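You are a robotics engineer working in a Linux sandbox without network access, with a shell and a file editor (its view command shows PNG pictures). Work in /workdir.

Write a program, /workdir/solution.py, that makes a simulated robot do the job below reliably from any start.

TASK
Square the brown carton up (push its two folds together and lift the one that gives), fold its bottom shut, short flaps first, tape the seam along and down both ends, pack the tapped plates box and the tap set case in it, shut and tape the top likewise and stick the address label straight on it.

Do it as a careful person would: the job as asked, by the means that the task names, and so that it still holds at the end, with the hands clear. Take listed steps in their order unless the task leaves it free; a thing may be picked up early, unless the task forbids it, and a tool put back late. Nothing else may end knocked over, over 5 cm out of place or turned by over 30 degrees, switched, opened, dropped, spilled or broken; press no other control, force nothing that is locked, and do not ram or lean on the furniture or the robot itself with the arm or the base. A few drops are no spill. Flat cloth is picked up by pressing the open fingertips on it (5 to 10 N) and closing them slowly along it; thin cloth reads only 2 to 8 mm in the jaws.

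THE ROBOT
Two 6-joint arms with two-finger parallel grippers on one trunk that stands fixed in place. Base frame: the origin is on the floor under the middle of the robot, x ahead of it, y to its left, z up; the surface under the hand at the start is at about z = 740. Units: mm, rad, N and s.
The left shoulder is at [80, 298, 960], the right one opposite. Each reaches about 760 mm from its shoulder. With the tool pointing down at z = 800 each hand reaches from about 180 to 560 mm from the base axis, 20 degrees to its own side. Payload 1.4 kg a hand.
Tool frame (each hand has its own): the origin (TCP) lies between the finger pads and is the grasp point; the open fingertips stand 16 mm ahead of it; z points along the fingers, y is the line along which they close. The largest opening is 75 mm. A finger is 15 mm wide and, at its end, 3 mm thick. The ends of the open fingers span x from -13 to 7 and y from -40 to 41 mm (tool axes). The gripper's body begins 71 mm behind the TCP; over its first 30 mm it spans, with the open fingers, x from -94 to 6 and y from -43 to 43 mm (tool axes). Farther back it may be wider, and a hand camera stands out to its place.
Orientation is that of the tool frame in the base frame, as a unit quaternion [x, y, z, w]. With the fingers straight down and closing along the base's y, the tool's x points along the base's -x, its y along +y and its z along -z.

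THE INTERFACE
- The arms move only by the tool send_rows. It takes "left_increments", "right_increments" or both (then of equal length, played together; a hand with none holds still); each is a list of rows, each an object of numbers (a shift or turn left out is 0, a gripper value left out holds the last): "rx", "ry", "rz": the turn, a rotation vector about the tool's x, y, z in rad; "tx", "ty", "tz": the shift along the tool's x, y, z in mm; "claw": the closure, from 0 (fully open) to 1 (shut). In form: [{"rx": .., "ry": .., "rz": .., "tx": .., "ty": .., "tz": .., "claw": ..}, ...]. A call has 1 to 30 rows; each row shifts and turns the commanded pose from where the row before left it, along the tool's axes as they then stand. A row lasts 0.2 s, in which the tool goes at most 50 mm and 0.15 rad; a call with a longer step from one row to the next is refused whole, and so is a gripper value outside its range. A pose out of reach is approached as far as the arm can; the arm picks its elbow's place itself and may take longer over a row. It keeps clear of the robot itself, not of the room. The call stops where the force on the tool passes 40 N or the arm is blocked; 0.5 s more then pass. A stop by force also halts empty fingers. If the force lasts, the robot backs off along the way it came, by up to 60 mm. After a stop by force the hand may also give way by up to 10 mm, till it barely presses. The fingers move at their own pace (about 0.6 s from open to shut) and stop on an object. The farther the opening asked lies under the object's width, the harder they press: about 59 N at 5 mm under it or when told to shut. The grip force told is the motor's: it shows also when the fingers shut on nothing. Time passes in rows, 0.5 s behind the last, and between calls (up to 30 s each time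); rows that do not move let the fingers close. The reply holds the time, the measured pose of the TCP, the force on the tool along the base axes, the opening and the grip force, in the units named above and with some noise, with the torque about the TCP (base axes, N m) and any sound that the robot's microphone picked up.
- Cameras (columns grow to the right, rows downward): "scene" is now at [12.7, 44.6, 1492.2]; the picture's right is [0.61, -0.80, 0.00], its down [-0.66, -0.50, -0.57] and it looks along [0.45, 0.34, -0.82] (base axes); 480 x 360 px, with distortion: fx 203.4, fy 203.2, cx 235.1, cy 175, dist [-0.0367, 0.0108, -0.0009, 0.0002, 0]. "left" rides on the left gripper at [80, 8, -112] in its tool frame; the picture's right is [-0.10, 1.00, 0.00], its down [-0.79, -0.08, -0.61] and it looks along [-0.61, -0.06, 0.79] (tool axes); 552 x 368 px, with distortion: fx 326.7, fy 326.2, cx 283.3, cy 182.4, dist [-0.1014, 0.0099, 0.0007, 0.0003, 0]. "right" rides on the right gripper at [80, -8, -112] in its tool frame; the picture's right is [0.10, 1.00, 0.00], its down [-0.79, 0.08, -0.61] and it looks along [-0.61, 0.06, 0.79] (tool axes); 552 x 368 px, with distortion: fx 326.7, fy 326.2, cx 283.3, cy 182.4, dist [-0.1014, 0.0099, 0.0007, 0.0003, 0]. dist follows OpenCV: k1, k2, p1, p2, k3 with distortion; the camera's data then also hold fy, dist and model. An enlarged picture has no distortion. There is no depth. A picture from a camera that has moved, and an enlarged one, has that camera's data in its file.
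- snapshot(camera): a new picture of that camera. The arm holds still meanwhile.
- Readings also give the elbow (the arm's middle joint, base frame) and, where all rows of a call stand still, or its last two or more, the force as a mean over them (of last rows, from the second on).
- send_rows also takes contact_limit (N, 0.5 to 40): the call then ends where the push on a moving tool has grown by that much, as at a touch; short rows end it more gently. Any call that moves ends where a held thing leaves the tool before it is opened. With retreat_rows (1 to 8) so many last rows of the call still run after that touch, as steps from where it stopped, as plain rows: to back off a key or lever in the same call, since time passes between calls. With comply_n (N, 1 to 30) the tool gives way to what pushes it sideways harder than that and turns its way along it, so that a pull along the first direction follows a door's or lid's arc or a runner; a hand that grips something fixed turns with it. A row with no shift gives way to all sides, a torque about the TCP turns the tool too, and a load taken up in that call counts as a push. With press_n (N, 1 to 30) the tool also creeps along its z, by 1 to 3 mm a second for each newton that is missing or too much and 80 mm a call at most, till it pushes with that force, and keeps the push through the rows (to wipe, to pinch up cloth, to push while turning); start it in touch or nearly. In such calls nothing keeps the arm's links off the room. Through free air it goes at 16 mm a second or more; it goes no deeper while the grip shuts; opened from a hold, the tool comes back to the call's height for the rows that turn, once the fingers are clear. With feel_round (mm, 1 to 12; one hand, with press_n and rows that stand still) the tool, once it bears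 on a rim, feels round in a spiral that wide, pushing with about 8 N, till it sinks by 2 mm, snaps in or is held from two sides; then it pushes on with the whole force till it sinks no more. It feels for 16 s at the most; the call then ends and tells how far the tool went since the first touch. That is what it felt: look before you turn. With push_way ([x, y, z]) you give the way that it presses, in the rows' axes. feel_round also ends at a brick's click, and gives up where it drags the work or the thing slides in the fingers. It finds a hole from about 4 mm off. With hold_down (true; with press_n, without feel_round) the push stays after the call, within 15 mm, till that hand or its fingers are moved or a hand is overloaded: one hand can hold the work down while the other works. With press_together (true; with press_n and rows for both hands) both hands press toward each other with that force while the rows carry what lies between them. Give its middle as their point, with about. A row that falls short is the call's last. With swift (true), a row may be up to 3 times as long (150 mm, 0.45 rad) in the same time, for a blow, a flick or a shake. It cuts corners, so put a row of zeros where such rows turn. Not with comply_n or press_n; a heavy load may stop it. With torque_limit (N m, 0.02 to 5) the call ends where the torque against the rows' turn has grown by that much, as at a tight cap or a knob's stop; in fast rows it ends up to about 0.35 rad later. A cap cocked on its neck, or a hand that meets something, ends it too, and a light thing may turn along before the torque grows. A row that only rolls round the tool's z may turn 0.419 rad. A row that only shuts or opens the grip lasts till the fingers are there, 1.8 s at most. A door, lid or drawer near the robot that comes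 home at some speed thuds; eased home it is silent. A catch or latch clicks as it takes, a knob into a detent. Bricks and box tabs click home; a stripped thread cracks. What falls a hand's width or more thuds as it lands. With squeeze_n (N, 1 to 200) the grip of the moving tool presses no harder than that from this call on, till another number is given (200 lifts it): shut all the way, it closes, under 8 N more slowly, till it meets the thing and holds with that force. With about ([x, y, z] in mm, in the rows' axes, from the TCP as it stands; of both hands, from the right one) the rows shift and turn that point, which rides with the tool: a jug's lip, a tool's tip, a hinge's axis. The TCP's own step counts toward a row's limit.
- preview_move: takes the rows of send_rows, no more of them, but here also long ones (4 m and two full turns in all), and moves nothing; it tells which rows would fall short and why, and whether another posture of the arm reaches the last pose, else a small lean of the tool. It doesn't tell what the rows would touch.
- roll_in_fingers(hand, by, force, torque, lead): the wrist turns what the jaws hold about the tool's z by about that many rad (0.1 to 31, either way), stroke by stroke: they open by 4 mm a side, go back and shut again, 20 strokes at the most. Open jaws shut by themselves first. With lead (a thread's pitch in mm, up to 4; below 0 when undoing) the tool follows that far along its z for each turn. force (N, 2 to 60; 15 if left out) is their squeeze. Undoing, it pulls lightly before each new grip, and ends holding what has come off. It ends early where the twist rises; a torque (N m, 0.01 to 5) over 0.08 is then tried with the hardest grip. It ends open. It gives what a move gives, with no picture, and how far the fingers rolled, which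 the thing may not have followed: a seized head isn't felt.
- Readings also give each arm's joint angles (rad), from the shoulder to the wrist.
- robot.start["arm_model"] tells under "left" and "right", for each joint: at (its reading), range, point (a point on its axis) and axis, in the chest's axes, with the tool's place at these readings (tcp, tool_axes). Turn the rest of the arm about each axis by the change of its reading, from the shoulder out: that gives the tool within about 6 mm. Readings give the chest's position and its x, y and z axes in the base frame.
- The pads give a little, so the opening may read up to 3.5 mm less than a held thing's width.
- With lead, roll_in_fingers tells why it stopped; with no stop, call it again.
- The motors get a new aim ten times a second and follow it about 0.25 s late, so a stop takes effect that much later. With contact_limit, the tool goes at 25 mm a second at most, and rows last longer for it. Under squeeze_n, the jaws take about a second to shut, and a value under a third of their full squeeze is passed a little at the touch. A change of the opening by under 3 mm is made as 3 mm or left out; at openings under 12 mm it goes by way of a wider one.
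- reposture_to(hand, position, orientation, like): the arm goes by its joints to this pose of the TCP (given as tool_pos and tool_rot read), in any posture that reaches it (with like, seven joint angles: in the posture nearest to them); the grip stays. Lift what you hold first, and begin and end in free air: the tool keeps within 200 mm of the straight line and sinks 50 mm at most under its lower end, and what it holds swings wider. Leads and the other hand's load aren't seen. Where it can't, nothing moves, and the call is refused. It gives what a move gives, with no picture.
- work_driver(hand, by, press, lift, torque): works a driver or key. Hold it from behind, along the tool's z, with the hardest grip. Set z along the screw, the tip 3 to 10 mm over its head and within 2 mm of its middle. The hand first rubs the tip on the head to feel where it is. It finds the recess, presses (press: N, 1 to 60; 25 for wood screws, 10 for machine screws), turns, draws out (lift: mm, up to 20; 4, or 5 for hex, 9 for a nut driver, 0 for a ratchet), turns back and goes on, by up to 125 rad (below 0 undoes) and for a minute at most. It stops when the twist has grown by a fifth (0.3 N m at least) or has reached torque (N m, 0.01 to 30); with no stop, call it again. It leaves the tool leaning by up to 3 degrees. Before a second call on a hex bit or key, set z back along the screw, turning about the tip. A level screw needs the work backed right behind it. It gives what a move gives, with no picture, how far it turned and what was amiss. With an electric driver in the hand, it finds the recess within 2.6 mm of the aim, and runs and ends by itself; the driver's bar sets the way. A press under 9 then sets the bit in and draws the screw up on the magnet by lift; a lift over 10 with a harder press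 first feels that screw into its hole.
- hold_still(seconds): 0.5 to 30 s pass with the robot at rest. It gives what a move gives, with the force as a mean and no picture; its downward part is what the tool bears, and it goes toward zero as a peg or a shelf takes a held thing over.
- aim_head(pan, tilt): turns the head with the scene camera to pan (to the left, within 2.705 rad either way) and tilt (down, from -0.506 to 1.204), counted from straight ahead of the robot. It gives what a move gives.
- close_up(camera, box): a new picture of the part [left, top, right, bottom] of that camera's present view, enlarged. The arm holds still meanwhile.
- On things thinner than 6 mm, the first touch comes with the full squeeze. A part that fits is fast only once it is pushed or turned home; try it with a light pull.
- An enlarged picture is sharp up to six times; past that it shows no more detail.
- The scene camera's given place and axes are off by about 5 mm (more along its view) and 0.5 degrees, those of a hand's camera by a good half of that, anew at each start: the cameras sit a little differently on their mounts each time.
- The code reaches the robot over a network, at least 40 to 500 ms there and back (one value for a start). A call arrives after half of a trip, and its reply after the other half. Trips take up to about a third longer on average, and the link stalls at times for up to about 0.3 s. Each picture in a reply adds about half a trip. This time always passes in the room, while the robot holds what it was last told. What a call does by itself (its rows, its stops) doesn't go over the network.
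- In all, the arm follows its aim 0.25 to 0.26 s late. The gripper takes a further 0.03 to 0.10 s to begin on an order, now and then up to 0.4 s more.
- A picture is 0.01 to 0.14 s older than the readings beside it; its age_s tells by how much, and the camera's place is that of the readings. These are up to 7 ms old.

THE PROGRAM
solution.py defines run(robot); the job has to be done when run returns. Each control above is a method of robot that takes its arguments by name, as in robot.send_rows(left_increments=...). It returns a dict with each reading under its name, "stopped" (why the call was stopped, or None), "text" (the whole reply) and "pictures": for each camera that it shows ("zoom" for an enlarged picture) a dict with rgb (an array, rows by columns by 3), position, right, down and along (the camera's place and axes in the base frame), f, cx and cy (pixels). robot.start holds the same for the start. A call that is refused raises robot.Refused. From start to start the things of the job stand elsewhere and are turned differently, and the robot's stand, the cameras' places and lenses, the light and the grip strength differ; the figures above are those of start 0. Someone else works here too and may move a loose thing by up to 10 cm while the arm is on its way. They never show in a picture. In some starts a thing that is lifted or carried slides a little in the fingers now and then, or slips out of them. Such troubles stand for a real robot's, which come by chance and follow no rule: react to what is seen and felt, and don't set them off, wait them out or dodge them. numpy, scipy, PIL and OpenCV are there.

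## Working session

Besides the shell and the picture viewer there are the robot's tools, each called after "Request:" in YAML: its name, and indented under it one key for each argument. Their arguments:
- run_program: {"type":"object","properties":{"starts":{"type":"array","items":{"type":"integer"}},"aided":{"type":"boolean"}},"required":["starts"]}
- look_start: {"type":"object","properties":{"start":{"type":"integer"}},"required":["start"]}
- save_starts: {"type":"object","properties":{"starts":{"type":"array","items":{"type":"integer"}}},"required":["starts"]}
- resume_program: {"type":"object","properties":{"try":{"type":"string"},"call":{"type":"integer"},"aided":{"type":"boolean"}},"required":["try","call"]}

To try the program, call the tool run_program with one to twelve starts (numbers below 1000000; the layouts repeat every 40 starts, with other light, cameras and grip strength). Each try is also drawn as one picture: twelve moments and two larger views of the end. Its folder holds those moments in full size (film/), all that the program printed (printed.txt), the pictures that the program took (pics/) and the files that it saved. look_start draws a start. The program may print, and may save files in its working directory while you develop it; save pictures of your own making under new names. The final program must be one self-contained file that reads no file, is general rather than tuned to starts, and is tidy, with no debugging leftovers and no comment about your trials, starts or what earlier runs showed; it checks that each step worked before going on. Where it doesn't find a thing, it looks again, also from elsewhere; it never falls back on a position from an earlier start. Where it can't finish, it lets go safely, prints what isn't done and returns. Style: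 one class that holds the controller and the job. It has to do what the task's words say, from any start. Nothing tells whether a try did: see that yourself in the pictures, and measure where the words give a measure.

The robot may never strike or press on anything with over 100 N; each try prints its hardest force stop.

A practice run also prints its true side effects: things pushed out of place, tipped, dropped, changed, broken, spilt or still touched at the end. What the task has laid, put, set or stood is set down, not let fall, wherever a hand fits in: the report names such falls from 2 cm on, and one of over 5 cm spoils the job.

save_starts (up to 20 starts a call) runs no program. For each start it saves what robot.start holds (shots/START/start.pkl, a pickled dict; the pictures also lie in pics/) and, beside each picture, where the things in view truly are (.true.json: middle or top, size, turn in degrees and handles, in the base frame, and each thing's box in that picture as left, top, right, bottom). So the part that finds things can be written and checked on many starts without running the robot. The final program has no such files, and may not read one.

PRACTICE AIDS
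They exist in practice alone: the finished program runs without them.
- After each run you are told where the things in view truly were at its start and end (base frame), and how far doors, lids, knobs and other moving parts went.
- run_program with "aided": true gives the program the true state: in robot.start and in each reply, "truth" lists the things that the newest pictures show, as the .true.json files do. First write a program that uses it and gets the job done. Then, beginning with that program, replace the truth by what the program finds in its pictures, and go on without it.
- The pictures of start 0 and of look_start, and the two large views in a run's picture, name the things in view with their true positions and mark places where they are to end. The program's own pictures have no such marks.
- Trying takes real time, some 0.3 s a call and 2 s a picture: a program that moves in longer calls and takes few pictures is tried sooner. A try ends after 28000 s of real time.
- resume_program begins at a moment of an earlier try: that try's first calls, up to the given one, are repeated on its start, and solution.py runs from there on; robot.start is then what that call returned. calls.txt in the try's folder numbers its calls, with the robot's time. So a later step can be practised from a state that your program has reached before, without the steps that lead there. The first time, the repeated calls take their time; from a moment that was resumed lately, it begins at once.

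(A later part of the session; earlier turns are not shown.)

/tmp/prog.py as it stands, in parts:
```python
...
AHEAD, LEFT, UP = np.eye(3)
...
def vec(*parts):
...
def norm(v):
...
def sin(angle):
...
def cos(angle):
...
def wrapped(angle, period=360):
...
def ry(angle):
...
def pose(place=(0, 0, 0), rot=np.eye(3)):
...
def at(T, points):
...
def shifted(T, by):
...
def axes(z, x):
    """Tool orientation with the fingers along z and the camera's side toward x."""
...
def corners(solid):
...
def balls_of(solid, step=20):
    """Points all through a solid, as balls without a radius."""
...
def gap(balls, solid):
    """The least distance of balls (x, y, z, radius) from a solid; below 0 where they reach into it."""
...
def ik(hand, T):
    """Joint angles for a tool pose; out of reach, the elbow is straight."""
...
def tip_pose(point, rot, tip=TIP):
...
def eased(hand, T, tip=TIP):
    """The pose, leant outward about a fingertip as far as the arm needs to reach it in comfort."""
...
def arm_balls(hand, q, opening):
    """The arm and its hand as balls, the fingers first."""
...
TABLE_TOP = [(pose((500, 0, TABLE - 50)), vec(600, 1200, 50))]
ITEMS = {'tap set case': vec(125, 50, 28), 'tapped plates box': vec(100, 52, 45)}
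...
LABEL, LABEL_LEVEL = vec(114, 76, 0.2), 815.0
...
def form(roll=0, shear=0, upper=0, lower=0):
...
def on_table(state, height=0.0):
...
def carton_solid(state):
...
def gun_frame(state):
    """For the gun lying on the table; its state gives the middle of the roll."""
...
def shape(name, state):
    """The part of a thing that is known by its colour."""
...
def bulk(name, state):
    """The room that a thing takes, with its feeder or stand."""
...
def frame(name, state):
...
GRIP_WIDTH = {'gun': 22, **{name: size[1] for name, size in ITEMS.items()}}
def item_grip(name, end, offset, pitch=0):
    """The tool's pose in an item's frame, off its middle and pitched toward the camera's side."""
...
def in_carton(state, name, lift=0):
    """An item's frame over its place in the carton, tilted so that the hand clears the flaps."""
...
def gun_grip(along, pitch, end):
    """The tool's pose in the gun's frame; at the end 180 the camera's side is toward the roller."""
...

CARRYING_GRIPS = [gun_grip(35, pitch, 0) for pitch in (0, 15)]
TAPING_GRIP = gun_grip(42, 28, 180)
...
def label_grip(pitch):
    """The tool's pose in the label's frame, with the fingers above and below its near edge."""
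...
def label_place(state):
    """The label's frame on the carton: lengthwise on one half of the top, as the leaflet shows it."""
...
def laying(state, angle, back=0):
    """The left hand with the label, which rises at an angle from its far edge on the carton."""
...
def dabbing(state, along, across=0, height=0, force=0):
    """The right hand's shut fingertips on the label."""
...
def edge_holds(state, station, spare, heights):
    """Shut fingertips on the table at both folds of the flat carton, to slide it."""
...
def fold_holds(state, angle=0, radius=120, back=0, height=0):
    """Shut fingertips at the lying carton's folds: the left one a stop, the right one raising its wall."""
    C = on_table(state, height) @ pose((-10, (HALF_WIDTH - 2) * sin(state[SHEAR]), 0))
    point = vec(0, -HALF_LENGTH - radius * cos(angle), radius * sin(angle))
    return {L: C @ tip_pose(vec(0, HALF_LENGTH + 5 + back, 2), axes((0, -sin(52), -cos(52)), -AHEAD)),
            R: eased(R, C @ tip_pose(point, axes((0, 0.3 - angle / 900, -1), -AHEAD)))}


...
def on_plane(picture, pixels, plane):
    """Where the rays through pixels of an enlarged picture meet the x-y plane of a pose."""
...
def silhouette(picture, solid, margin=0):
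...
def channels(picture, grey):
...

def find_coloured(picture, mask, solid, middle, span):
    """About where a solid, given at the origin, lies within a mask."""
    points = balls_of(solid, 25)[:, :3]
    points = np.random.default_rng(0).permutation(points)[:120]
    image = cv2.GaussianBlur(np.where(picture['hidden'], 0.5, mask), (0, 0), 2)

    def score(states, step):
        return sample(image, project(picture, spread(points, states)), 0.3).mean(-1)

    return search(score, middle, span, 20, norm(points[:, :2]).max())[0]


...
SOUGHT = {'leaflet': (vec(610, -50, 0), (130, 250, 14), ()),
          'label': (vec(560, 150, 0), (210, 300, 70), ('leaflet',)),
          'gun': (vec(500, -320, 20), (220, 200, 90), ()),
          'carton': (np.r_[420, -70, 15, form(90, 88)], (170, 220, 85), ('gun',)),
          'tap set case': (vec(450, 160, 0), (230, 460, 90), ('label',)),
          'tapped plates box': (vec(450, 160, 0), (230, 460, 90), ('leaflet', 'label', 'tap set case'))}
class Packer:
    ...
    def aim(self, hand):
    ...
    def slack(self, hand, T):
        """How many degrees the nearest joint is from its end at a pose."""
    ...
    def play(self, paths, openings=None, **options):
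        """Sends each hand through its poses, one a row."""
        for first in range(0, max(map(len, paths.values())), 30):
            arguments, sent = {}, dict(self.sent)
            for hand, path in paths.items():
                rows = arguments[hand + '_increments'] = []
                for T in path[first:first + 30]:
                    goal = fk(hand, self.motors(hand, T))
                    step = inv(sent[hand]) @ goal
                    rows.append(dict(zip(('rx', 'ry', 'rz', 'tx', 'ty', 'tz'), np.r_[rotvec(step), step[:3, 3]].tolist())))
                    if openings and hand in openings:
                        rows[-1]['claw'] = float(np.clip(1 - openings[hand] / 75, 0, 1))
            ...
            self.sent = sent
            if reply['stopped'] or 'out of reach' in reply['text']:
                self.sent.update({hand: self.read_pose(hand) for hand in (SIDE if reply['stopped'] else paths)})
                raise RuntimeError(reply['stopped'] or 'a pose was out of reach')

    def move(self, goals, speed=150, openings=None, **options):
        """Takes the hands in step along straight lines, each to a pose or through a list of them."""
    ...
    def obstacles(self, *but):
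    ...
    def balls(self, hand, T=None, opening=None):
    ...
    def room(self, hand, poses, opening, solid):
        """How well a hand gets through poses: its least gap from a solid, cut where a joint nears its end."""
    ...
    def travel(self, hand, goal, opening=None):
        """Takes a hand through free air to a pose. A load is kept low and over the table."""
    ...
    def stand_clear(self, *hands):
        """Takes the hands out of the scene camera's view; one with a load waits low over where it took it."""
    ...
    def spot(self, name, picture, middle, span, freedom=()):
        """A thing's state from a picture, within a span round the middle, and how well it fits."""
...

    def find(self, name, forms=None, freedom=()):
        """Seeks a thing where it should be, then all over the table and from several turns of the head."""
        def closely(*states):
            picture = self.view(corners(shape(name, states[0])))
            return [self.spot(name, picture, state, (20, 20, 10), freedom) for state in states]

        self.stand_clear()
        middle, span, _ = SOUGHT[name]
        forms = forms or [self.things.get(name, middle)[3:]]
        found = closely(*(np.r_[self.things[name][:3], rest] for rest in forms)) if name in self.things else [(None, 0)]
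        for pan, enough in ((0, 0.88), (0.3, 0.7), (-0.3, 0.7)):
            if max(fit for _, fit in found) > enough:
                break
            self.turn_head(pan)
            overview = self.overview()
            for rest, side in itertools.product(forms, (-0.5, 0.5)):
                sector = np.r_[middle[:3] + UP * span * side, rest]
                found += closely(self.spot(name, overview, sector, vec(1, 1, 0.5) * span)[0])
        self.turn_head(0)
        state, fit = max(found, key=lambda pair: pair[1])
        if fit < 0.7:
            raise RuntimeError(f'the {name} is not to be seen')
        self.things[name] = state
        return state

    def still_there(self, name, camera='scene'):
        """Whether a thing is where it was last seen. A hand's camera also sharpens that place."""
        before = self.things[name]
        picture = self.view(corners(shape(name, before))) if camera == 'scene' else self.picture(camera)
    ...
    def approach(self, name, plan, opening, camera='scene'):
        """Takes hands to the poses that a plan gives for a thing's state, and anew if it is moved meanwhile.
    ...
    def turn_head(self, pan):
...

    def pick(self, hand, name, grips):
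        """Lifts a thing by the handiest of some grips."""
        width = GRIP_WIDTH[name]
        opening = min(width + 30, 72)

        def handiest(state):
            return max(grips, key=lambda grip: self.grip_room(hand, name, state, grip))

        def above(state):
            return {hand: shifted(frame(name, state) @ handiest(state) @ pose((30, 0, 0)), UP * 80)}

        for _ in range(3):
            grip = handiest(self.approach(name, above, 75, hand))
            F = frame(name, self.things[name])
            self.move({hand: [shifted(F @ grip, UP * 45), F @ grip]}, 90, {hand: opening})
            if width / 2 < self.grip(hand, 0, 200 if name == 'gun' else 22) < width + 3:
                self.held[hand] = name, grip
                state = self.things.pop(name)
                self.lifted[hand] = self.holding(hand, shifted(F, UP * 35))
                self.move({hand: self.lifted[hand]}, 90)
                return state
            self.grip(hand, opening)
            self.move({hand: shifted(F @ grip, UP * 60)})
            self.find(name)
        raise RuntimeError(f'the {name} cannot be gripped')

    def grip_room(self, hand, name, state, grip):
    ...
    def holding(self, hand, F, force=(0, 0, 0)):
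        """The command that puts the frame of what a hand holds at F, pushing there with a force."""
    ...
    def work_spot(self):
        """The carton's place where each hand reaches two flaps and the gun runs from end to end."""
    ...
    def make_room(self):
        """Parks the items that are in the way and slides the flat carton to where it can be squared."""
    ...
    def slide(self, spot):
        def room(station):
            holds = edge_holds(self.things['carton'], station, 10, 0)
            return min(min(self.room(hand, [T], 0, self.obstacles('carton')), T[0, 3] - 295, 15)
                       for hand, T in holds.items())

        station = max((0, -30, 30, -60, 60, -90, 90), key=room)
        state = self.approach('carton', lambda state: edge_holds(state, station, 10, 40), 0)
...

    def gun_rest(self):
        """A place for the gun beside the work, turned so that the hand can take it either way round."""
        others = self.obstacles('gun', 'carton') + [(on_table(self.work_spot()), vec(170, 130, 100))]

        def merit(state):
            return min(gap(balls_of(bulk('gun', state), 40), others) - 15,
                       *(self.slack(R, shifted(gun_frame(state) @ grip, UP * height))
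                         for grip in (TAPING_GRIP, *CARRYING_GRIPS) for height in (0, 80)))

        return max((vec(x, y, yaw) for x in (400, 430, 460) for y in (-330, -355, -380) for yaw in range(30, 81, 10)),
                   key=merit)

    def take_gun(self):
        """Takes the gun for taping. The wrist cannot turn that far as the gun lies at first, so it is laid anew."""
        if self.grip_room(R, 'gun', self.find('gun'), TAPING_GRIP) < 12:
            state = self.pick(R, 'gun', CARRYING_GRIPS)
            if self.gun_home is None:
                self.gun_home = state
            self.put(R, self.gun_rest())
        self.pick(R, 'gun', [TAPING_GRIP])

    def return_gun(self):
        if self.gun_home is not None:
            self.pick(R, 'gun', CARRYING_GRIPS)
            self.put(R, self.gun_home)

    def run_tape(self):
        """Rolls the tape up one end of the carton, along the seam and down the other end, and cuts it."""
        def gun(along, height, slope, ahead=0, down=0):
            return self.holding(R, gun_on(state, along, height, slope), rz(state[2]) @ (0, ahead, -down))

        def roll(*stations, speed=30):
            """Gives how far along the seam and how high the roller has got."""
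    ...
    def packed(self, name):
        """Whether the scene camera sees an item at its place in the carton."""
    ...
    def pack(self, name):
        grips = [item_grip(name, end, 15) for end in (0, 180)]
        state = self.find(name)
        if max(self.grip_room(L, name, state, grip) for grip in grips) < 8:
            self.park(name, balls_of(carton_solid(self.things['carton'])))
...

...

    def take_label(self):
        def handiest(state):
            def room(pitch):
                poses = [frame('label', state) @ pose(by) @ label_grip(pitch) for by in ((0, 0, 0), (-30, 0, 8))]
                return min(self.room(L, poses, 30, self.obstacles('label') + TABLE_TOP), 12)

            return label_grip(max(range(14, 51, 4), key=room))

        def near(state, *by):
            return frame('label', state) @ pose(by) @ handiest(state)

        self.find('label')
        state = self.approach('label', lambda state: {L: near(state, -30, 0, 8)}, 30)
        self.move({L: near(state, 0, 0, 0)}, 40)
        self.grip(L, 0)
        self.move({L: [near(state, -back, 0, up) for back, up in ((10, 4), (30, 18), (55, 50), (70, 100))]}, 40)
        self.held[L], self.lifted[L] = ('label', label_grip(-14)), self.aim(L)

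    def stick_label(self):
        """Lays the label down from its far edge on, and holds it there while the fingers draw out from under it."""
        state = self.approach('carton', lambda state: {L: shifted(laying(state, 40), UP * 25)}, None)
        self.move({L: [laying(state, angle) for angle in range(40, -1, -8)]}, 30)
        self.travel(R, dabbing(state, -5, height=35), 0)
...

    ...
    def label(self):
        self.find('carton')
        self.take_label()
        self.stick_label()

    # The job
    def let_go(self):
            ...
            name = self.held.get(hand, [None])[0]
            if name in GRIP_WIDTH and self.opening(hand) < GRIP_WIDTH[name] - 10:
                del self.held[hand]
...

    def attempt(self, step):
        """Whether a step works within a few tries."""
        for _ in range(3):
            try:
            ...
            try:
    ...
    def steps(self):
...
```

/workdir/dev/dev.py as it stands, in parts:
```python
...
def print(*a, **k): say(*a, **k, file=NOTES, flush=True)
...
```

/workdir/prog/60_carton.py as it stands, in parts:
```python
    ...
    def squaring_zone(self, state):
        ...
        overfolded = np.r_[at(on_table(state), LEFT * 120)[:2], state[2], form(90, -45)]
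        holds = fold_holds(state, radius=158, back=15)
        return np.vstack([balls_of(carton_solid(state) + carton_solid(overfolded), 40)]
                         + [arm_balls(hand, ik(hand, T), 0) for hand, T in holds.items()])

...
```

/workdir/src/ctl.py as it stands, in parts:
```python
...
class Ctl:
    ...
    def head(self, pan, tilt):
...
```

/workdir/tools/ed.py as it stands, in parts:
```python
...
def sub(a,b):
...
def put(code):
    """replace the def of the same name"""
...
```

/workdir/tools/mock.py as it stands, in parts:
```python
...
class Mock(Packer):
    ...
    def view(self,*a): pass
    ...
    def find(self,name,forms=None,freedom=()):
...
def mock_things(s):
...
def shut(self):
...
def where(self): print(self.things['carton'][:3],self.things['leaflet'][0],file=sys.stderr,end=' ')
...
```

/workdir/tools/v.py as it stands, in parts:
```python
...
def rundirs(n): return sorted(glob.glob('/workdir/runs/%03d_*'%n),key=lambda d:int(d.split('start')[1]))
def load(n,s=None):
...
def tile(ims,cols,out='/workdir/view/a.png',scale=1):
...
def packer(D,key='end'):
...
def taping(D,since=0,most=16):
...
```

View /workdir/view/a.png

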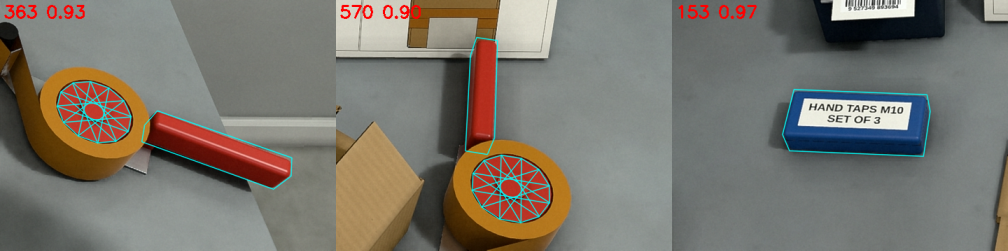

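```bash
cd /workdir && cat tools/mock.py; cat > /tmp/a.py <<'E'
exec(open('tools/mock.py').read())
for s in range(20):
    T=mock_things(s);print(s,*['%s%s'%(k[:4],T[k][:3].round().astype(int).tolist()) for k in ('leaflet','label','gun','carton')])
E
python3 /tmp/a.py | tr -d ','
```

```text
"""Kinematic stand-in: runs the steps without physics or vision; reports slack and clearance per move."""
exec(open('/workdir/tools/lay.py').read().split("if __name__")[0])
import traceback
tcarton=lambda:'';tflaps=lambda e:'';ENDS=[0]
class Bot:
    class Refused(Exception): pass
class Mock(Packer):
    def __init__(self,things,quiet=False):
        b=Bot();b.start={}
        for h in SIDE:
            T=fk(h,vec(0.75*SIDE[h],-0.05,1.75,1.2,0,0));b.start.update({h+'_tool_pos':T[:3,3],h+'_tool_rot':Rotation.from_matrix(T[:3,:3]).as_quat(),h+'_opening':75})
        super().__init__(b);self.things=dict(things);self.worst={};self.why={};self.next=None
    def call(self,control,**a):
        who=[f for f in traceback.extract_stack() if f.filename=='/tmp/prog.py' and f.name not in('roll','leave_flaps','play','move','travel','grip','push_on','relax')]
        key='%s:%d'%(who[-1].name,who[-1].lineno) if who else ''
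        rows={h:a[h+'_increments'] for h in SIDE if h+'_increments' in a}
        assert len({len(r) for r in rows.values()})<2
        for k in range(max(map(len,rows.values()),default=0)):
            for h in rows:
                r=rows[h][k];t=vec(r['tx'],r['ty'],r['tz']);w=vec(r['rx'],r['ry'],r['rz'])
                if norm(t)>50 or norm(w)>.15: raise Bot.Refused('long row '+key)
                T=self.read_pose(h)@pose(t,turn(np.degrees(w)))
                self.readings.update({h+'_tool_pos':T[:3,3],h+'_tool_rot':Rotation.from_matrix(T[:3,:3]).as_quat()})
                if 'claw' in r: self.readings[h+'_opening']=75*(1-r['claw'])
            A,B=self.balls(L),self.balls(R);hh=(cdist(A[:,:3],B[:,:3])-A[:,3:]-B[:,3]).min()
            for h in rows:
                v=vec(self.slack(h,self.tool(h)),gap(self.balls(h),self.obstacles('carton',*([self.target] if who and who[-1].name in('pick','put') else []))),hh)
                if v[1]<min(8,self.worst.get((key,h),(0,99))[1]):
                    B=self.balls(h);g={n:gap(B,bulk(n,t)) for n,t in self.things.items() if n!='carton'};g['robot']=gap(B,ROBOT);n=min(g,key=g.get)
                    self.why[key,h]=n,int(np.argmin([gap(b[None],ROBOT if n=='robot' else bulk(n,self.things[n])) for b in B]))-2*len(FINGER)
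                self.worst[key,h]=np.minimum(self.worst.get((key,h),v),v)
        self.heard+='rip snap'
        return {'stopped':None,'text':''}
    target=None
    def pick(self,hand,name,*a):
        self.target=name;return super().pick(hand,name,*a)
    def grip(self,hand,o,squeeze=200):
        super().grip(hand,o,squeeze)
        if o==0: self.readings[hand+'_opening']={'pick':GRIP_WIDTH.get(self.target)}.get(traceback.extract_stack()[-2].name,2.5)
        return self.opening(hand)
    def view(self,*a): pass
    def still_there(self,*a): return True
    def find(self,name,forms=None,freedom=()):
        self.stand_clear()
        return self.things[name]
    def slide(self,spot):
        super().slide(spot);print('slide',(spot-self.things['carton'])[:2],end=' ');self.things['carton']=spot
    def park(self,name,zone):
        super().park(name,zone);print('park',name[:6],self.things[name],end=' ')
    def tip_over(self,*a):
        super().tip_over(*a);k=self.things['carton']
        self.things['carton']=np.r_[k[:3],a[1]]
    def report(self,slack=4,room=8,hands=15):
        print();[print('    ',k,v,self.why.get(k,'')) for k,v in self.worst.items() if (v<(slack,room,hands)).any()]
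def mock_things(s):
    t=things_of(s);t.setdefault('carton',np.r_[440,-110,15,form(90,88)]);t.setdefault('gun',vec(500,-410,10))
    t['leaflet']=vec(max(560,corners(carton_solid(t['carton']))[...,0].max()+25),-110,0);return t
def staged(self,lower=0,upper=(53,53,90,90)):
    self.things['carton']=np.r_[self.work_spot(),form(0,0,upper,lower)]
    self.things['tap set case']=vec(360,460,0);self.things['tapped plates box']=vec(360,340,0)
Mock.staged=staged;Mock.picture=lambda *a:None
Mock.packed=lambda *a:True;tape_shows=lambda *a:True
import collections;TRUTH=collections.defaultdict(lambda:collections.defaultdict(int))
def here(self,lower=90,upper=0):
    self.make_room();self.things['carton']=np.r_[self.work_spot(),form(0,0,upper,lower)];self.things['gun']=self.gun_rest()
Mock.here=here
def packs(self):
    for n in ITEMS: self.pack(n)
Mock.packs=packs
tlabel=lambda:''
def shut(self):
    self.things['carton']=np.r_[self.work_spot()+(8,-5,-4),form(0,0,90,90)];[self.things.pop(n,0) for n in ITEMS]
Mock.shut=shut
def where(self): print(self.things['carton'][:3],self.things['leaflet'][0],file=sys.stderr,end=' ')
Mock.where=where
def taped(self):
    self.flag=not getattr(self,'flag',False)
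    if not self.flag: Packer.taped(self)
    return not self.flag
Mock.taped=taped
if not os.environ.get('CMD'): loaded=lambda hand,T,*l:T
Mock.table_level=lambda *a:0
0 leaf[631 -110 0] labe[638 216 31] gun[500 -410 10] cart[448 16 -16]
1 leaf[603 -110 0] labe[607 229 -2] gun[461 -340 13] cart[434 -116 10]
2 leaf[560 -110 0] labe[584 254 11] gun[481 -367 12] cart[374 -87 -3]
3 leaf[560 -110 0] labe[495 268 -4] gun[500 -410 10] cart[398 -190 7]
4 leaf[612 -110 0] labe[570 259 -6] gun[500 -410 10] cart[398 -11 33]
5 leaf[609 -110 0] labe[625 240 17] gun[510 -379 6] cart[451 -134 6]
6 leaf[610 -110 0] labe[560 257 -14] gun[500 -410 10] cart[408 -69 -26]
7 leaf[628 -110 0] labe[622 166 -2] gun[500 -410 10] cart[430 -138 24]
8 leaf[653 -110 0] labe[623 200 14] gun[500 -410 10] cart[480 -80 12]
9 leaf[603 -110 0] labe[600 253 16] gun[471 -369 8] cart[430 -70 12]
10 leaf[603 -110 0] labe[622 190 0] gun[532 -413 10] cart[462 -130 0]
11 leaf[580 -110 0] labe[610 261 7] gun[476 -373 9] cart[379 -107 25]
12 leaf[608 -110 0] labe[650 175 4] gun[522 -372 0] cart[448 -122 -7]
13 leaf[586 -110 0] labe[546 237 -1] gun[510 -403 17] cart[431 -142 5]
14 leaf[603 -110 0] labe[622 190 0] gun[532 -413 10] cart[462 -130 0]
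15 leaf[664 -110 0] labe[681 176 -7] gun[501 -385 7] cart[500 -130 8]
16 leaf[563 -110 0] labe[637 281 25] gun[500 -410 10] cart[406 -56 6]
17 leaf[560 -110 0] labe[612 228 -6] gun[500 -410 10] cart[380 -92 6]
18 leaf[620 -110 0] labe[631 167 12] gun[500 -410 10] cart[440 -110 15]
19 leaf[560 -110 0] labe[572 240 0] gun[482 -363 10] cart[412 -80 0]
```

```bash
cd /workdir && cat tools/ed.py; cat > /tmp/a.py <<'E'
exec(open('tools/ed.py').read())
sub('''def find_coloured(''','''def shading_fit(picture, plates):
    """How much of the light and shade on a carton its plates explain, up to 1."""
    rows, columns = np.argwhere(silhouette(picture, plates) & ~picture['hidden'])[::7].T
    if len(rows) < 50:
        return 0
    depths = [np.where(silhouette(picture, [(B, half)])[rows, columns],
                       norm(on_plane(picture, np.c_[columns, rows], B @ pose(rot=ry(90))) - picture['pose'][:3, 3]), np.inf)
              for B, half in plates]
    plate, light = np.argmin(depths, 0), np.log(picture['rgb'][rows, columns].mean(1) + 20)
    means = np.bincount(plate, light) / np.maximum(np.bincount(plate), 1)
    return 1 - (light - means[plate]).var() / light.var()


def find_coloured(''')
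put('''    def find(self, name, forms=None, freedom=()):
        """Seeks a thing where it should be, then all over the table and from several turns of the head.
        A lying carton has nearly the outline of a standing one, so its shading decides between those."""
        def closely(*states):
            picture = self.view(corners(shape(name, states[0])))
            seen = [self.spot(name, picture, state, (20, 20, 10), freedom) for state in states]
            return [(state, fit, fit + (shading_fit(picture, carton_solid(state)) if shaded else 0))
                    for state, fit in seen if fit > 0.7]

        self.stand_clear()
        middle, span, _ = SOUGHT[name]
        forms = forms or [self.things.get(name, middle)[3:]]
        shaded = len({tuple(rest[:1]) for rest in forms}) > 1
        found = closely(*(np.r_[self.things[name][:3], rest] for rest in forms)) if name in self.things else []
        for pan, enough in ((0, 0.88 + shaded), (0.3, 0), (-0.3, 0)):
            if any(fit > enough for _, fit, _ in found):
                break
            self.turn_head(pan)
            overview = self.overview()
            for rest, side in itertools.product(forms, (-0.5, 0.5)):
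                sector = np.r_[middle[:3] + UP * span * side, rest]
                found += closely(self.spot(name, overview, sector, vec(1, 1, 0.5) * span)[0])
        self.turn_head(0)
        if not found:
            raise RuntimeError(f'the {name} is not to be seen')
        self.things[name] = max(found, key=lambda sight: sight[2])[0]
        return self.things[name]
''')
sub("'gun': (vec(500, -320, 20), (220, 200, 90), ())","'gun': (vec(480, -290, 100), (240, 230, 180), ())")
sub("CARRYING_GRIPS = [gun_grip(35, pitch, 0) for pitch in (0, 15)]","CARRYING_GRIPS = [gun_grip(35, pitch, end) for end in (0, 180) for pitch in (0, 15, -15, 30)]")
sub("axes((0, -sin(52), -cos(52)), -AHEAD)),","axes((0, -sin(52), -cos(52)), -AHEAD) @ ry(-20)),")
E
python3 /tmp/a.py; cat >> tools/mock.py <<'E'
_mt=mock_things
def mock_things(s):
    if s<100: return _mt(s)
    r=np.random.default_rng(s);U=lambda *h:r.uniform(-1,1,3)*h
    while 1:
        d=vec(r.uniform(-80,10),r.uniform(-10,70),0)
        t={'leaflet':vec(643,-130,0)+d+U(8,15,2),'label':vec(614,195,0)+d+U(65,40,25),'gun':vec(527,-408,10)+d+U(20,20,9),'carton':np.r_[vec(456,-125,0)+d+U(70,90,32),form(90,88)]}
        ok=lambda a,m:all(gap(balls_of(bulk(a,t[a]),25),bulk(b,t[b]))>m for b in t if b!=a)
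        if not(ok('carton',10) and ok('label',10)) or t['carton'][0]<360: continue
        for n in ITEMS:
            for _ in range(200):
                t[n]=vec(420,190,0)+U(125,120,90)
                if ok(n,12): break
        return t
def whole(self):
    self.make_room();s=self.things['carton']
    self.approach('carton', lambda state: fold_holds(state, 0, 160, 15, 30), 0);self.move(fold_holds(s,0,155))
    self.move({R: [fold_holds(s, angle)[R] for angle in np.linspace(0, 134, 20)]});self.move({L: fold_holds(s, back=35, height=30)[L], R: fold_holds(s, 45, 175)[R]})
    self.things['carton']=np.r_[at(on_table(s),LEFT*85)[:2],s[2],form(90,0)]
    for k,(n,f) in enumerate(self.steps()):
        if 1<k<16: f()
Mock.whole=whole
E
cat > tools/mm.py <<'E'
"""mock over many layouts; prints per source line the worst values"""
exec(open('/workdir/tools/mock.py').read())
import io,contextlib
from multiprocessing import Pool
def f(s):
    m=Mock(mock_things(s));e=None
    try:
        with contextlib.redirect_stdout(io.StringIO()):
            for n in sys.argv[2:]: eval('m.'+n+'()'*('(' not in n))
    except Exception as x: e=' '.join(f.name for f in traceback.extract_tb(x.__traceback__)[2:])+' '+str(x)[:50]
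    return s,m.worst,m.why,e
O={};lim=eval(os.environ.get('LIM','3,8,20'))
for s,W,why,e in Pool().map(f,eval(sys.argv[1]),1):
    if e: print(s,e)
    for k,v in W.items():
        for j in np.flatnonzero(v<lim): O.setdefault((k[0],k[1][0],('slack','room','hands')[j]),[]).append((round(v[j]),s,*(why.get(k,()) if j==1 else ())))
for k,v in sorted(O.items()): print(*k,len(v),sorted(v)[:4])
E
time OMP_NUM_THREADS=1 python3 tools/mm.py "range(100,130)" whole
```

```text
import glob
def sub(a,b):
    hits=[f for f in glob.glob('/workdir/prog/*.py')+['/workdir/dev/dev.py'] if a in open(f).read()]
    assert len(hits)==1 and open(hits[0]).read().count(a)==1,(hits,a)
    s=open(hits[0]).read();open(hits[0],'w').write(s.replace(a,b))
def put(code):
    """replace the def of the same name"""
    import re
    code=code.strip('\n')+'\n';head=re.match(r'( *)def (\w+)\(',code);ind=head.group(1)
    pat=re.compile(r'^%sdef %s\(.*?\n(?=\n*(?:^ {0,%d}\S|\Z))'%(ind,head.group(2),len(ind)),re.S|re.M)
    hits=[f for f in glob.glob('/workdir/prog/*.py') if pat.search(open(f).read())];assert len(hits)==1,(hits,head.group(2))
    s=open(hits[0]).read();open(hits[0],'w').write(pat.sub(lambda m:code,s,1))
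approach:1091 l room 2 [(-10, 106, 'label', -87), (8, 105, 'label', 45)]
approach:1091 l slack 3 [(-6, 107), (-4, 129), (0, 115)]
approach:1091 r room 1 [(4, 129, 'gun', -41)]
pick:1173 l room 1 [(1, 104, 'label', -73)]
pick:1173 l slack 1 [(2, 115)]
pick:1178 l room 6 [(3, 104, 'label', -65), (6, 102, 'label', 81), (6, 113, 'label', 81), (6, 116, 'label', 87)]
put:1199 l room 4 [(6, 102, 'label', 81), (6, 113, 'label', 81), (6, 116, 'label', 87), (8, 127, 'label', 81)]
run_tape:1543 r hands 30 [(5, 100), (5, 101), (5, 102), (5, 103)]
run_tape:1544 r hands 30 [(17, 100), (17, 101), (17, 102), (17, 103)]
run_tape:1546 r room 1 [(2, 125, 'robot', 28)]
run_tape:1550 r room 1 [(6, 125, 'robot', 28)]
slide:1272 l room 4 [(-8, 106, 'label', -47), (3, 107, 'label', 11), (4, 117, 'label', -55), (5, 109, 'label', 11)]
slide:1272 r room 1 [(1, 129, 'gun', -13)]
slide:1274 l room 2 [(-2, 106, 'label', -47), (6, 117, 'label', -55)]
slide:1274 r room 1 [(2, 129, 'gun', -13)]
slide:1275 l room 5 [(-16, 107, 'label', -63), (-15, 109, 'label', -63), (-7, 129, 'label', -63), (-3, 106, 'label', -55)]
slide:1275 r room 1 [(6, 129, 'gun', -13)]
slide:1276 l room 5 [(-9, 129, 'label', -63), (-3, 107, 'label', -55), (1, 106, 'label', -56), (1, 109, 'label', -56)]
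stand_clear:994 l room 2 [(6, 107, 'label', -71), (6, 129, 'label', -71)]
take_label:1625 l slack 1 [(2, 107)]
take_label:1626 l room 30 [(0, 100, 'label', -88), (0, 101, 'label', -86), (0, 102, 'label', -88), (0, 103, 'label', -86)]
take_label:1627 l room 30 [(1, 100, 'label', -86), (1, 101, 'label', -88), (1, 102, 'label', -86), (1, 103, 'label', -88)]
take_label:1627 l slack 2 [(-6, 107), (-4, 129)]
real	7m40.531s
user	12m57.517s
sys	0m40.824s
```

```bash
cd /workdir; cat > /tmp/a.py <<'E'
exec(open('tools/mock.py').read())
for s in (106,107,109,117,129,115,3):
    m=Mock(mock_things(s));st=m.things['label'];print(s,st,m.things['gun'],m.things['leaflet'],[(p,round(min(m.slack(L,frame('label',st)@pose(by)@label_grip(p)) for by in((0,0,0),(-30,0,8),(-70,0,100))))) for p in range(14,70,8)], np.degrees(ik(L,frame('label',st)@pose((-30,0,8))@label_grip(46))))
E
python3 /tmp/a.py
```

```text
106 [575.5 174.3 -15.4] [ 528.3 -432.6   12.4] [ 645.4 -137.8    1.9] [(14, -2), (22, 16), (30, 26), (38, 33), (46, 34), (54, 34), (62, 34)] [ -5.2  23.6 130.8 -17.9  -7.1 -82.6]
107 [553.7 177.8  22.7] [ 523.  -398.5    7.7] [ 627.7 -111.2   -1.2] [(14, -1), (22, -10), (30, -16), (38, -19), (46, -21), (54, -21), (62, -21)] [ -28.4   23.3  127.9   -2.4   32.7 -131.7]
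109 [543.2 224.4   0.2] [ 497.6 -330.7   18.7] [615.9 -77.7   0.4] [(14, -16), (22, 5), (30, 15), (38, 22), (46, 21), (54, 21), (62, 21)] [ -6.5  15.6 143.4 -22.9   4.6 -94.8]
117 [590.5 236.   19.6] [ 465.4 -354.5   15.9] [581.4 -82.5   0.2] [(14, 5), (22, 7), (30, 2), (38, -1), (46, -3), (54, -4), (62, -4)] [ -15.2   24.1  128.4  -10.9   23.3 -116.5]
129 [518.3 195.9  18.2] [ 502.7 -385.2   18.5] [ 604.2 -130.4   -1. ] [(14, 0), (22, -4), (30, -10), (38, -13), (46, -14), (54, -14), (62, -14)] [ -26.    15.2  141.2  -11.1   29.  -125. ]
115 [547.5 243.3  -4.5] [ 498.9 -372.4    3.7] [626.9 -82.1  -2. ] [(14, -14), (22, 6), (30, 16), (38, 24), (46, 30), (54, 30), (62, 31)] [  0.6  16.7 141.8 -22.4  -3.5 -86.3]
3 [495. 268.  -4.] [ 500. -410.   10.] [ 560. -110.    0.] [(14, -30), (22, -7), (30, 7), (38, 13), (46, 20), (54, 28), (62, 34)] [  6.1   8.1 153.9 -25.5  -7.  -82.7]
```

```bash
cd /workdir && cat > /tmp/a.py <<'E'
exec(open('tools/mock.py').read())
def lg(pitch,side): return tip_pose(vec(14 - LABEL[0] / 2, 0, 0), axes((cos(pitch), 0, -sin(pitch)), side*LEFT))
for s in (0,4,6,8,16,18,107,129):
    m=Mock(mock_things(s));st=m.things['label']-(10,0,0);print(s,st,[max((round(m.room(L,[frame('label',st)@pose(by)@lg(p,sd) for by in((0,0,0),(-30,0,8),(-70,0,100))],30,m.obstacles('label',*ITEMS)+TABLE_TOP)),p) for p in range(14,51,4)) for sd in (-1,1)])
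m.shut();c=m.things['carton']
for sd in(-1,1):
    label_grip=lambda p:lg(p,sd)
    for a,b in((40,0),(0,0),(30,50)):
        A,B=m.balls(L,laying(c,a,b),0),m.balls(R,dabbing(c,-5),0)
        print(sd,a,np.degrees(ik(L,laying(c,a,b))),round((cdist(A[:,:3],B[:,:3])-A[:,3:]-B[:,3]).min()))
E
python3 /tmp/a.py
```

```text
0 [628. 216.  31.] [(1, 14), (64, 50)]
4 [560. 259.  -6.] [(64, 50), (62, 50)]
6 [550. 257. -14.] [(64, 50), (44, 38)]
8 [613. 200.  14.] [(25, 18), (64, 50)]
16 [627. 281.  25.] [(24, 14), (64, 50)]
18 [621. 167.  12.] [(25, 14), (64, 50)]
107 [543.7 177.8  22.7] [(-102, 14), (64, 50)]
129 [508.3 195.9  18.2] [(-102, 18), (64, 50)]
-1 40 [-34.9  14.2 142.3 -40.5  -1.8 -89.1] 13
-1 0 [-34.8  27.8 149.6 -61.4  -2.  -89. ] 35
-1 30 [-34.4   7.7 157.1 -48.7  -2.3 -88.9] 73
1 40 [-51.2  15.7 139.9 -38.8  12.8  83.7] 14
1 0 [-52.4  28.5 147.  -58.7  13.8  83.1] 35
1 30 [-54.5   9.4 154.2 -46.5  15.7  82.1] 73
```

```bash
cd /workdir && cat > /tmp/a.py <<'E'
exec(open('tools/ed.py').read())
put('''def label_grip(pitch, side):
    """The tool's pose in the label's frame: the fingers above and below its near edge, the camera to a side."""
    return tip_pose(vec(14 - LABEL[0] / 2, 0, 0), axes((cos(pitch), 0, -sin(pitch)), LEFT * side))
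''')
put('''def laying(state, side, angle, back=0):
    """The left hand with the label, which rises at an angle from its far edge on the carton."""
    return label_place(state) @ pose((99 - 99 * cos(angle) - back, 0, 4 + 99 * sin(angle))) @ label_grip(26, side)
''')
put('''    def take_label(self):
        """Peels the label off its feeder, and gives the side on which the hand has its camera."""
        def near(state, grip, back=0, up=0):
            return frame('label', state) @ pose((-back, 0, up)) @ label_grip(*grip)

        def room(grip):
            poses = [near(state, grip, *by) for by in ((0, 0), (30, 8), (70, 100))]
            return min(self.room(L, poses, 30, self.obstacles('label') + TABLE_TOP), 14)

        state = self.find('label')
        grip = max(itertools.product(range(18, 51, 4), (1, -1)), key=room)
        state = self.approach('label', lambda state: {L: near(state, grip, 30, 8)}, 30)
        self.move({L: near(state, grip)}, 40)
        self.grip(L, 0)
        self.move({L: [near(state, grip, *by) for by in ((10, 4), (30, 18), (55, 50), (70, 100))]}, 40)
        self.held[L], self.lifted[L] = ('label', label_grip(-14, grip[1])), self.aim(L)
        return grip[1]
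''')
put('''    def stick_label(self, side):
        """Lays the label down from its far edge on, and holds it there while the fingers draw out from under it."""
        state = self.approach('carton', lambda state: {L: shifted(laying(state, side, 40), UP * 25)}, None)
        self.move({L: [laying(state, side, angle) for angle in range(40, -1, -8)]}, 30)
        self.travel(R, dabbing(state, -5, height=35), 0)
        self.move({R: dabbing(state, -5, force=7)}, 30)
        del self.held[L]
        self.move({L: [laying(state, side, 3)] * 4}, 30, {L: 14})
        self.move({L: [laying(state, side, 3, 35), laying(state, side, 30, 50)]}, 30)
        self.move({R: dabbing(state, -5, height=40)}, 80)
''')
sub('''        self.take_label()
        self.stick_label()
''','''        self.stick_label(self.take_label())
''')
sub('''            holds = edge_holds(self.things['carton'], station, 10, 0)
            return min(min(self.room(hand, [T], 0, self.obstacles('carton')), T[0, 3] - 295, 15)
                       for hand, T in holds.items())
''','''            return min(min(self.room(hand, [T], 0, self.obstacles('carton')), T[0, 3] - 295, 15)
                       for place in np.linspace(self.things['carton'], spot, 3)
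                       for hand, T in edge_holds(place, station, 10, 0).items())
''')
put('''    def pick(self, hand, name, grips):
        """Lifts a thing by the handiest of some grips, and gives the state in which it lay."""
        def above(state):
            nonlocal grip
            grip = max(grips, key=lambda grip: self.grip_room(hand, name, state, grip))
            if self.grip_room(hand, name, state, grip) < -10:
                raise RuntimeError(f'the {name} is out of reach')
            return {hand: shifted(frame(name, state) @ grip @ pose((30, 0, 0)), UP * 80)}

        width, grip = GRIP_WIDTH[name], None
        opening = min(width + 30, 72)
        for _ in range(3):
            F = frame(name, self.approach(name, above, 75, hand))
            self.move({hand: [eased(hand, shifted(F @ grip, UP * 45)), F @ grip]}, 70, {hand: opening})
            if 0.45 * width < self.grip(hand, 0, 200 if name == 'gun' else 22) < width + 3:
                self.held[hand] = name, grip
                state = self.things.pop(name)
                self.lifted[hand] = self.holding(hand, shifted(F, UP * 35))
                self.move({hand: self.lifted[hand]}, 90)
                return state
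            self.grip(hand, opening)
            self.move({hand: eased(hand, shifted(F @ grip, UP * 60))})
            self.find(name)
        raise RuntimeError(f'the {name} cannot be gripped')
''')
put('''    def gun_rest(self):
        """A place for the gun in the hand beside the work, turned so that the hand can take it either way round."""
        others = self.obstacles('carton') + [(on_table(self.work_spot()), vec(170, 130, 100))]

        def merit(state):
            now, *later = (min(self.slack(R, shifted(gun_frame(state) @ grip, UP * height)) for height in (0, 80))
                           for grip in (self.held[R][1], TAPING_GRIP, *CARRYING_GRIPS[:2]))
            now = min(now, gap(balls_of(bulk('gun', state), 40), others) - 15)
            return min(now, 3), min(now, *later)

        return max((vec(x, y, yaw) for x in (400, 430, 460) for y in (-330, -355, -380) for yaw in range(-60, 181, 10)),
                   key=merit)
''')
put('''    def take_gun(self):
        """Takes the gun for taping. Where the wrist cannot turn that far as the gun lies, it is laid anew."""
        for _ in range(3):
            state = self.find('gun')
            if self.gun_home is None:
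                self.gun_home = state
            if self.grip_room(R, 'gun', state, TAPING_GRIP) > 10:
                break
            self.pick(R, 'gun', CARRYING_GRIPS)
            self.put(R, self.gun_rest())
        self.pick(R, 'gun', [TAPING_GRIP])
''')
put('''    def return_gun(self):
        for _ in range(4):
            state = self.find('gun')
            if norm((state - self.gun_home)[:2]) < 18 and abs(wrapped(state[2] - self.gun_home[2])) < 8:
                return
            both = [grip for grip in CARRYING_GRIPS
                    if min(self.grip_room(R, 'gun', place, grip) for place in (state, self.gun_home)) > 4]
            self.pick(R, 'gun', both or CARRYING_GRIPS)
            self.put(R, self.gun_home if both else self.gun_rest())
        raise RuntimeError('the gun does not come back to its place')
''')
E
python3 /tmp/a.py; cat > /tmp/a.py <<'E'
exec(open('tools/v.py').read())
for r in (78,79):
  for d in rundirs(r):
    D=load(d);p=packer(D);o=[]
    for q in D['pics']:
        w=D['log'][q['n']-1]['who']
        if w[-4]=='packed':
            st=q['things']['carton'];red,_,blue=channels(q,p.grey)
            o.append([round((red - blue < 0.25)[silhouette(q, [(in_carton(st, name), ITEMS[name] / 2)], -8)].mean(),2).item() for name in ITEMS])
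    print(d[-7:],o,end=' ')
E
python3 /tmp/a.py
```

```text
_start3 [[0.68, 0.0], [0.68, 0.64]] _start7 [[0.64, 0.0], [0.65, 0.64]] _start8 [[0.65, 0.0], [0.65, 0.6]] _start9 [[0.69, 0.0], [0.69, 0.72]] start10 [[0.62, 0.0], [0.62, 0.63]] start11 [[0.65, 0.0], [0.65, 0.68]] start12 [[0.67, 0.0], [0.67, 0.66]] start13 [] start14 [[0.64, 0.0], [0.64, 0.6]] start15 [[0.64, 0.0], [0.64, 0.63]] 
```

```bash
cd /workdir && cat > /tmp/a.py <<'E'
exec(open('tools/ed.py').read())
sub('''        grips = [item_grip(name, end, 15) for end in (0, 180)]
        state = self.find(name)
''','''        if name not in self.things and self.packed(name):
            return
        grips = [item_grip(name, end, 15) for end in (0, 180)]
        state = self.find(name)
''')
sub("self.opening(hand) < GRIP_WIDTH[name] - 10:","self.opening(hand) < 0.45 * GRIP_WIDTH[name]:")
sub('''        self.stick_label(self.take_label())
''','''        if L not in self.held:
            self.take_label()
        self.stick_label()
''')
sub('''        """Peels the label off its feeder, and gives the side on which the hand has its camera."""
''','')
sub("        return grip[1]\n","")
sub('''stick_label(self, side):
        """Lays the label down from its far edge on, and holds it there while the fingers draw out from under it."""
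''','''stick_label(self):
        """Lays the label down from its far edge on, and holds it there while the fingers draw out from under it."""
        side = self.held[L][1][:3, 0] @ LEFT
''')
sub('''            if reply['stopped'] or 'out of reach' in reply['text']:
''','''            if 'held thing left' in str(reply['stopped']):
                self.held.pop(L if 'left hand' in reply['stopped'] else R, None)
            if reply['stopped'] or 'out of reach' in reply['text']:
''')
sub('''        """Whether a step works within a few tries."""
        for _ in range(3):''','''        """Whether a step works within a few tries."""
        for _ in range(6):''')
E
python3 /tmp/a.py; cat > /tmp/a.py <<'E'
exec(open('tools/v.py').read())
for r,s in ((78,8),(79,12),(78,3),(77,3)):
    D=load(r,s);last=None;print('\n',s,end=': ')
    for i,l in enumerate(D['log']):
        g=[t for t in l.get('truth') or [] if 'gun' in t['name']]
        if g and l['control']=='send_rows' and 15<l['right_opening']<25 and l['right_grip_force']>20:
            g=g[0];e=(g['handles'][0]-l['tool'][R][:3,3])@l['tool'][R][:3,:3]
            if l['who'][-2:]==['pick','grip']: last=e;print('pick',i+1,end=' ')
            if last is not None and norm(e-last)>7: print('[%d %s %s]'%(i+1,l['who'][-2],(e-last).round()),end=' ');last=e
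D=load(78,8);print();taping(D,550,14)
tile([q for q in D['pics'] if 550<q['n']<642 and 'taped' in D['log'][q['n']-1]['who'][-4:]],4,scale=.65)
E
python3 /tmp/a.py
```

```text
 8: pick 356 pick 367 [373 run_tape [ -5. -10.   1.]] [385 roll [ 8. -0.  2.]] [396 put [ 6. 12.  2.]] pick 559 [565 run_tape [  9. -13.   7.]] [577 roll [7. 5. 4.]] [590 put [ 2.  9. -0.]] pick 602 [608 run_tape [-4. -9.  3.]] [611 roll [ 2. -6. -4.]] [621 roll [7. 4. 4.]] [632 put [ 9. 13.  3.]] pick 649 [651 put [-4.  7.  1.]] 
 12: pick 328 pick 343 pick 367 [374 run_tape [ 8.  4. -2.]] [377 roll [-2. -9. -3.]] [387 roll [ 1.  3. 10.]] [398 put [-8. -1. -6.]] pick 551 
 3: pick 302 pick 312 [319 run_tape [2. 9. 1.]] [334 roll [-6.  1. -4.]] [342 put [  7. -11.   5.]] pick 490 [496 run_tape [ 5. 10.  1.]] [518 put [ 2. -8. -4.]] pick 532 
 3: pick 304 pick 314 pick 339 [345 run_tape [-0.  9. -1.]] [369 put [ 2. -8.  3.]] 
[403.  -35.2  55.6]
566 roller [-2 -135 -54] d [16 -10 66] F [0 0 -3] handle err [6 -4 -17]  [411.  -36.5 787. ] y5
567 roller [1 -110 -56] d [14 -35 10] F [1 -4 -3] handle err [4 -8 -17]  [411.  -36.5 787. ] y5
568 roller [0 -111 -11] d [-4 69 -27] F [1 -6 -4] handle err [4 -7 -17]  [411.  -36.5 787. ] y5
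569 roller [1 -88 33] d [-4 47 -22] F [1 0 -4] handle err [5 -6 -18]  [411.  -36.5 787. ] y5
570 roller [14 -91 23] d [1 -6 22] F [-2 0 11] handle err [7 -4 -13]  [411.  -36.5 787. ] y5
571 roller [10 -63 26] d [-21 -39 -26] F [1 -2 5] handle err [5 -7 -16]  [411.  -36.5 787. ] y5
575 roller [2 18 27] d [-8 -73 -12] F [2 -2 0] handle err [5 -15 -17]  [411.  -36.5 787. ] y5
576 roller [-6 73 25] d [-7 -30 -15] F [-3 -2 4] handle err [4 -18 -15]  [411.  -36.5 787. ] y5
577 roller [-3 129 15] d [-3 -34 -3] F [-1 -1 -4] handle err [4 -19 -16]  [411.  -36.5 787. ] y5
578 roller [1 130 -4] d [3 -3 27] F [1 0 -4] handle err [5 -19 -15]  [411.  -36.5 787. ] y5
579 roller [3 123 -7] d [1 -3 17] F [1 4 -5] handle err [4 -15 -15]  [411.  -36.5 787. ] y5
580 roller [-3 122 -5] d [-5 -31 23] F [-1 5 -4] handle err [5 -15 -14]  [411.  -36.5 787. ] y5
581 roller [-2 122 -42] d [-26 -53 77] F [0 5 -3] handle err [5 -16 -12]  [411.  -36.5 787. ] y5
582 roller [2 123 -40] d [-30 -54 35] F [1 4 -4] handle err [5 -15 -16]  [411.  -36.5 787. ] y5
```

View /workdir/view/a.png

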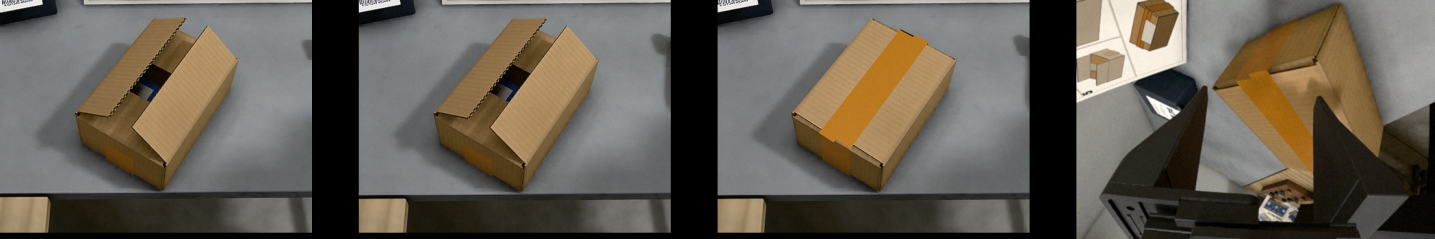

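```bash
cd /workdir && OMP_NUM_THREADS=1 python3 tools/mm.py "[0,3,12,13,16,107,129,109]" whole && ./build exp/d5.py
```

```text
approach:1093 l room 1 [(7, 107, 'label', -65)]
approach:1093 r room 1 [(4, 129, 'gun', -41)]
fold_rest:1479 r room 1 [(7, 3, 'leaflet', -55)]
run_tape:1543 r room 1 [(6, 3, 'leaflet', 214)]
run_tape:1554 r hands 8 [(5, 0), (5, 3), (5, 12), (5, 13)]
run_tape:1555 r hands 8 [(17, 0), (17, 3), (17, 12), (17, 13)]
run_tape:1557 r room 2 [(-2, 3, 'robot', 28), (-2, 16, 'robot', 28)]
run_tape:1561 r room 2 [(2, 3, 'robot', 28), (2, 16, 'robot', 28)]
run_tape:1562 r room 2 [(6, 3, 'robot', 28), (6, 16, 'robot', 28)]
run_tape:1563 r room 2 [(6, 3, 'robot', 28), (6, 16, 'robot', 28)]
slide:1273 l room 2 [(-7, 107, 'label', -47), (3, 109, 'label', -51)]
slide:1273 r room 2 [(-2, 3, 'gun', -19), (1, 129, 'gun', -13)]
slide:1275 l room 2 [(-5, 107, 'label', -45), (5, 109, 'label', -51)]
slide:1275 r room 2 [(2, 3, 'gun', -19), (2, 129, 'gun', -13)]
slide:1276 l room 3 [(-7, 129, 'label', -63), (-5, 107, 'label', -63), (0, 109, 'label', -55)]
slide:1276 r room 2 [(4, 3, 'gun', -19), (6, 129, 'gun', -13)]
slide:1277 l room 1 [(-9, 129, 'label', -63)]
stand_clear:996 l room 1 [(6, 129, 'label', -71)]
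stick_label:1650 l room 2 [(5, 3, 'robot', 24), (5, 16, 'robot', 24)]
take_label:1636 l room 2 [(7, 107, 'label', -40), (7, 129, 'label', -40)]
take_label:1637 l room 8 [(0, 0, 'label', -86), (0, 3, 'label', -86), (0, 12, 'label', -86), (0, 13, 'label', -86)]
take_label:1638 l room 8 [(0, 107, 'label', -41), (0, 129, 'label', -41), (1, 0, 'label', -44), (1, 3, 'label', -41)]
```

```bash
cd /workdir && cat > /tmp/a.py <<'E'
exec(open('tools/ed.py').read())
sub('''        holds = fold_holds(state, radius=158, back=15)
''','''        holds = [*fold_holds(state, radius=158, back=15).items(), (L, edge_holds(state, -45, 12, 0)[L])]
''')
sub("[arm_balls(hand, ik(hand, T), 0) for hand, T in holds.items()])","[arm_balls(hand, ik(hand, T), 0) for hand, T in holds])")
E
python3 /tmp/a.py; OMP_NUM_THREADS=1 python3 tools/mm.py "[13,107,129,109]" make_room && ./build exp/d5.py
```

```text
approach:1093 l room 1 [(7, 107, 'label', -65)]
approach:1093 r room 1 [(4, 129, 'gun', -41)]
slide:1273 l room 2 [(-7, 107, 'label', -47), (3, 109, 'label', -51)]
slide:1273 r room 1 [(1, 129, 'gun', -13)]
slide:1275 l room 2 [(-5, 107, 'label', -45), (5, 109, 'label', -51)]
slide:1275 r room 1 [(2, 129, 'gun', -13)]
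slide:1276 l room 3 [(-7, 129, 'label', -63), (-5, 107, 'label', -63), (0, 109, 'label', -55)]
slide:1276 r room 1 [(6, 129, 'gun', -13)]
slide:1277 l room 1 [(-9, 129, 'label', -63)]
stand_clear:996 l room 1 [(6, 129, 'label', -71)]
```

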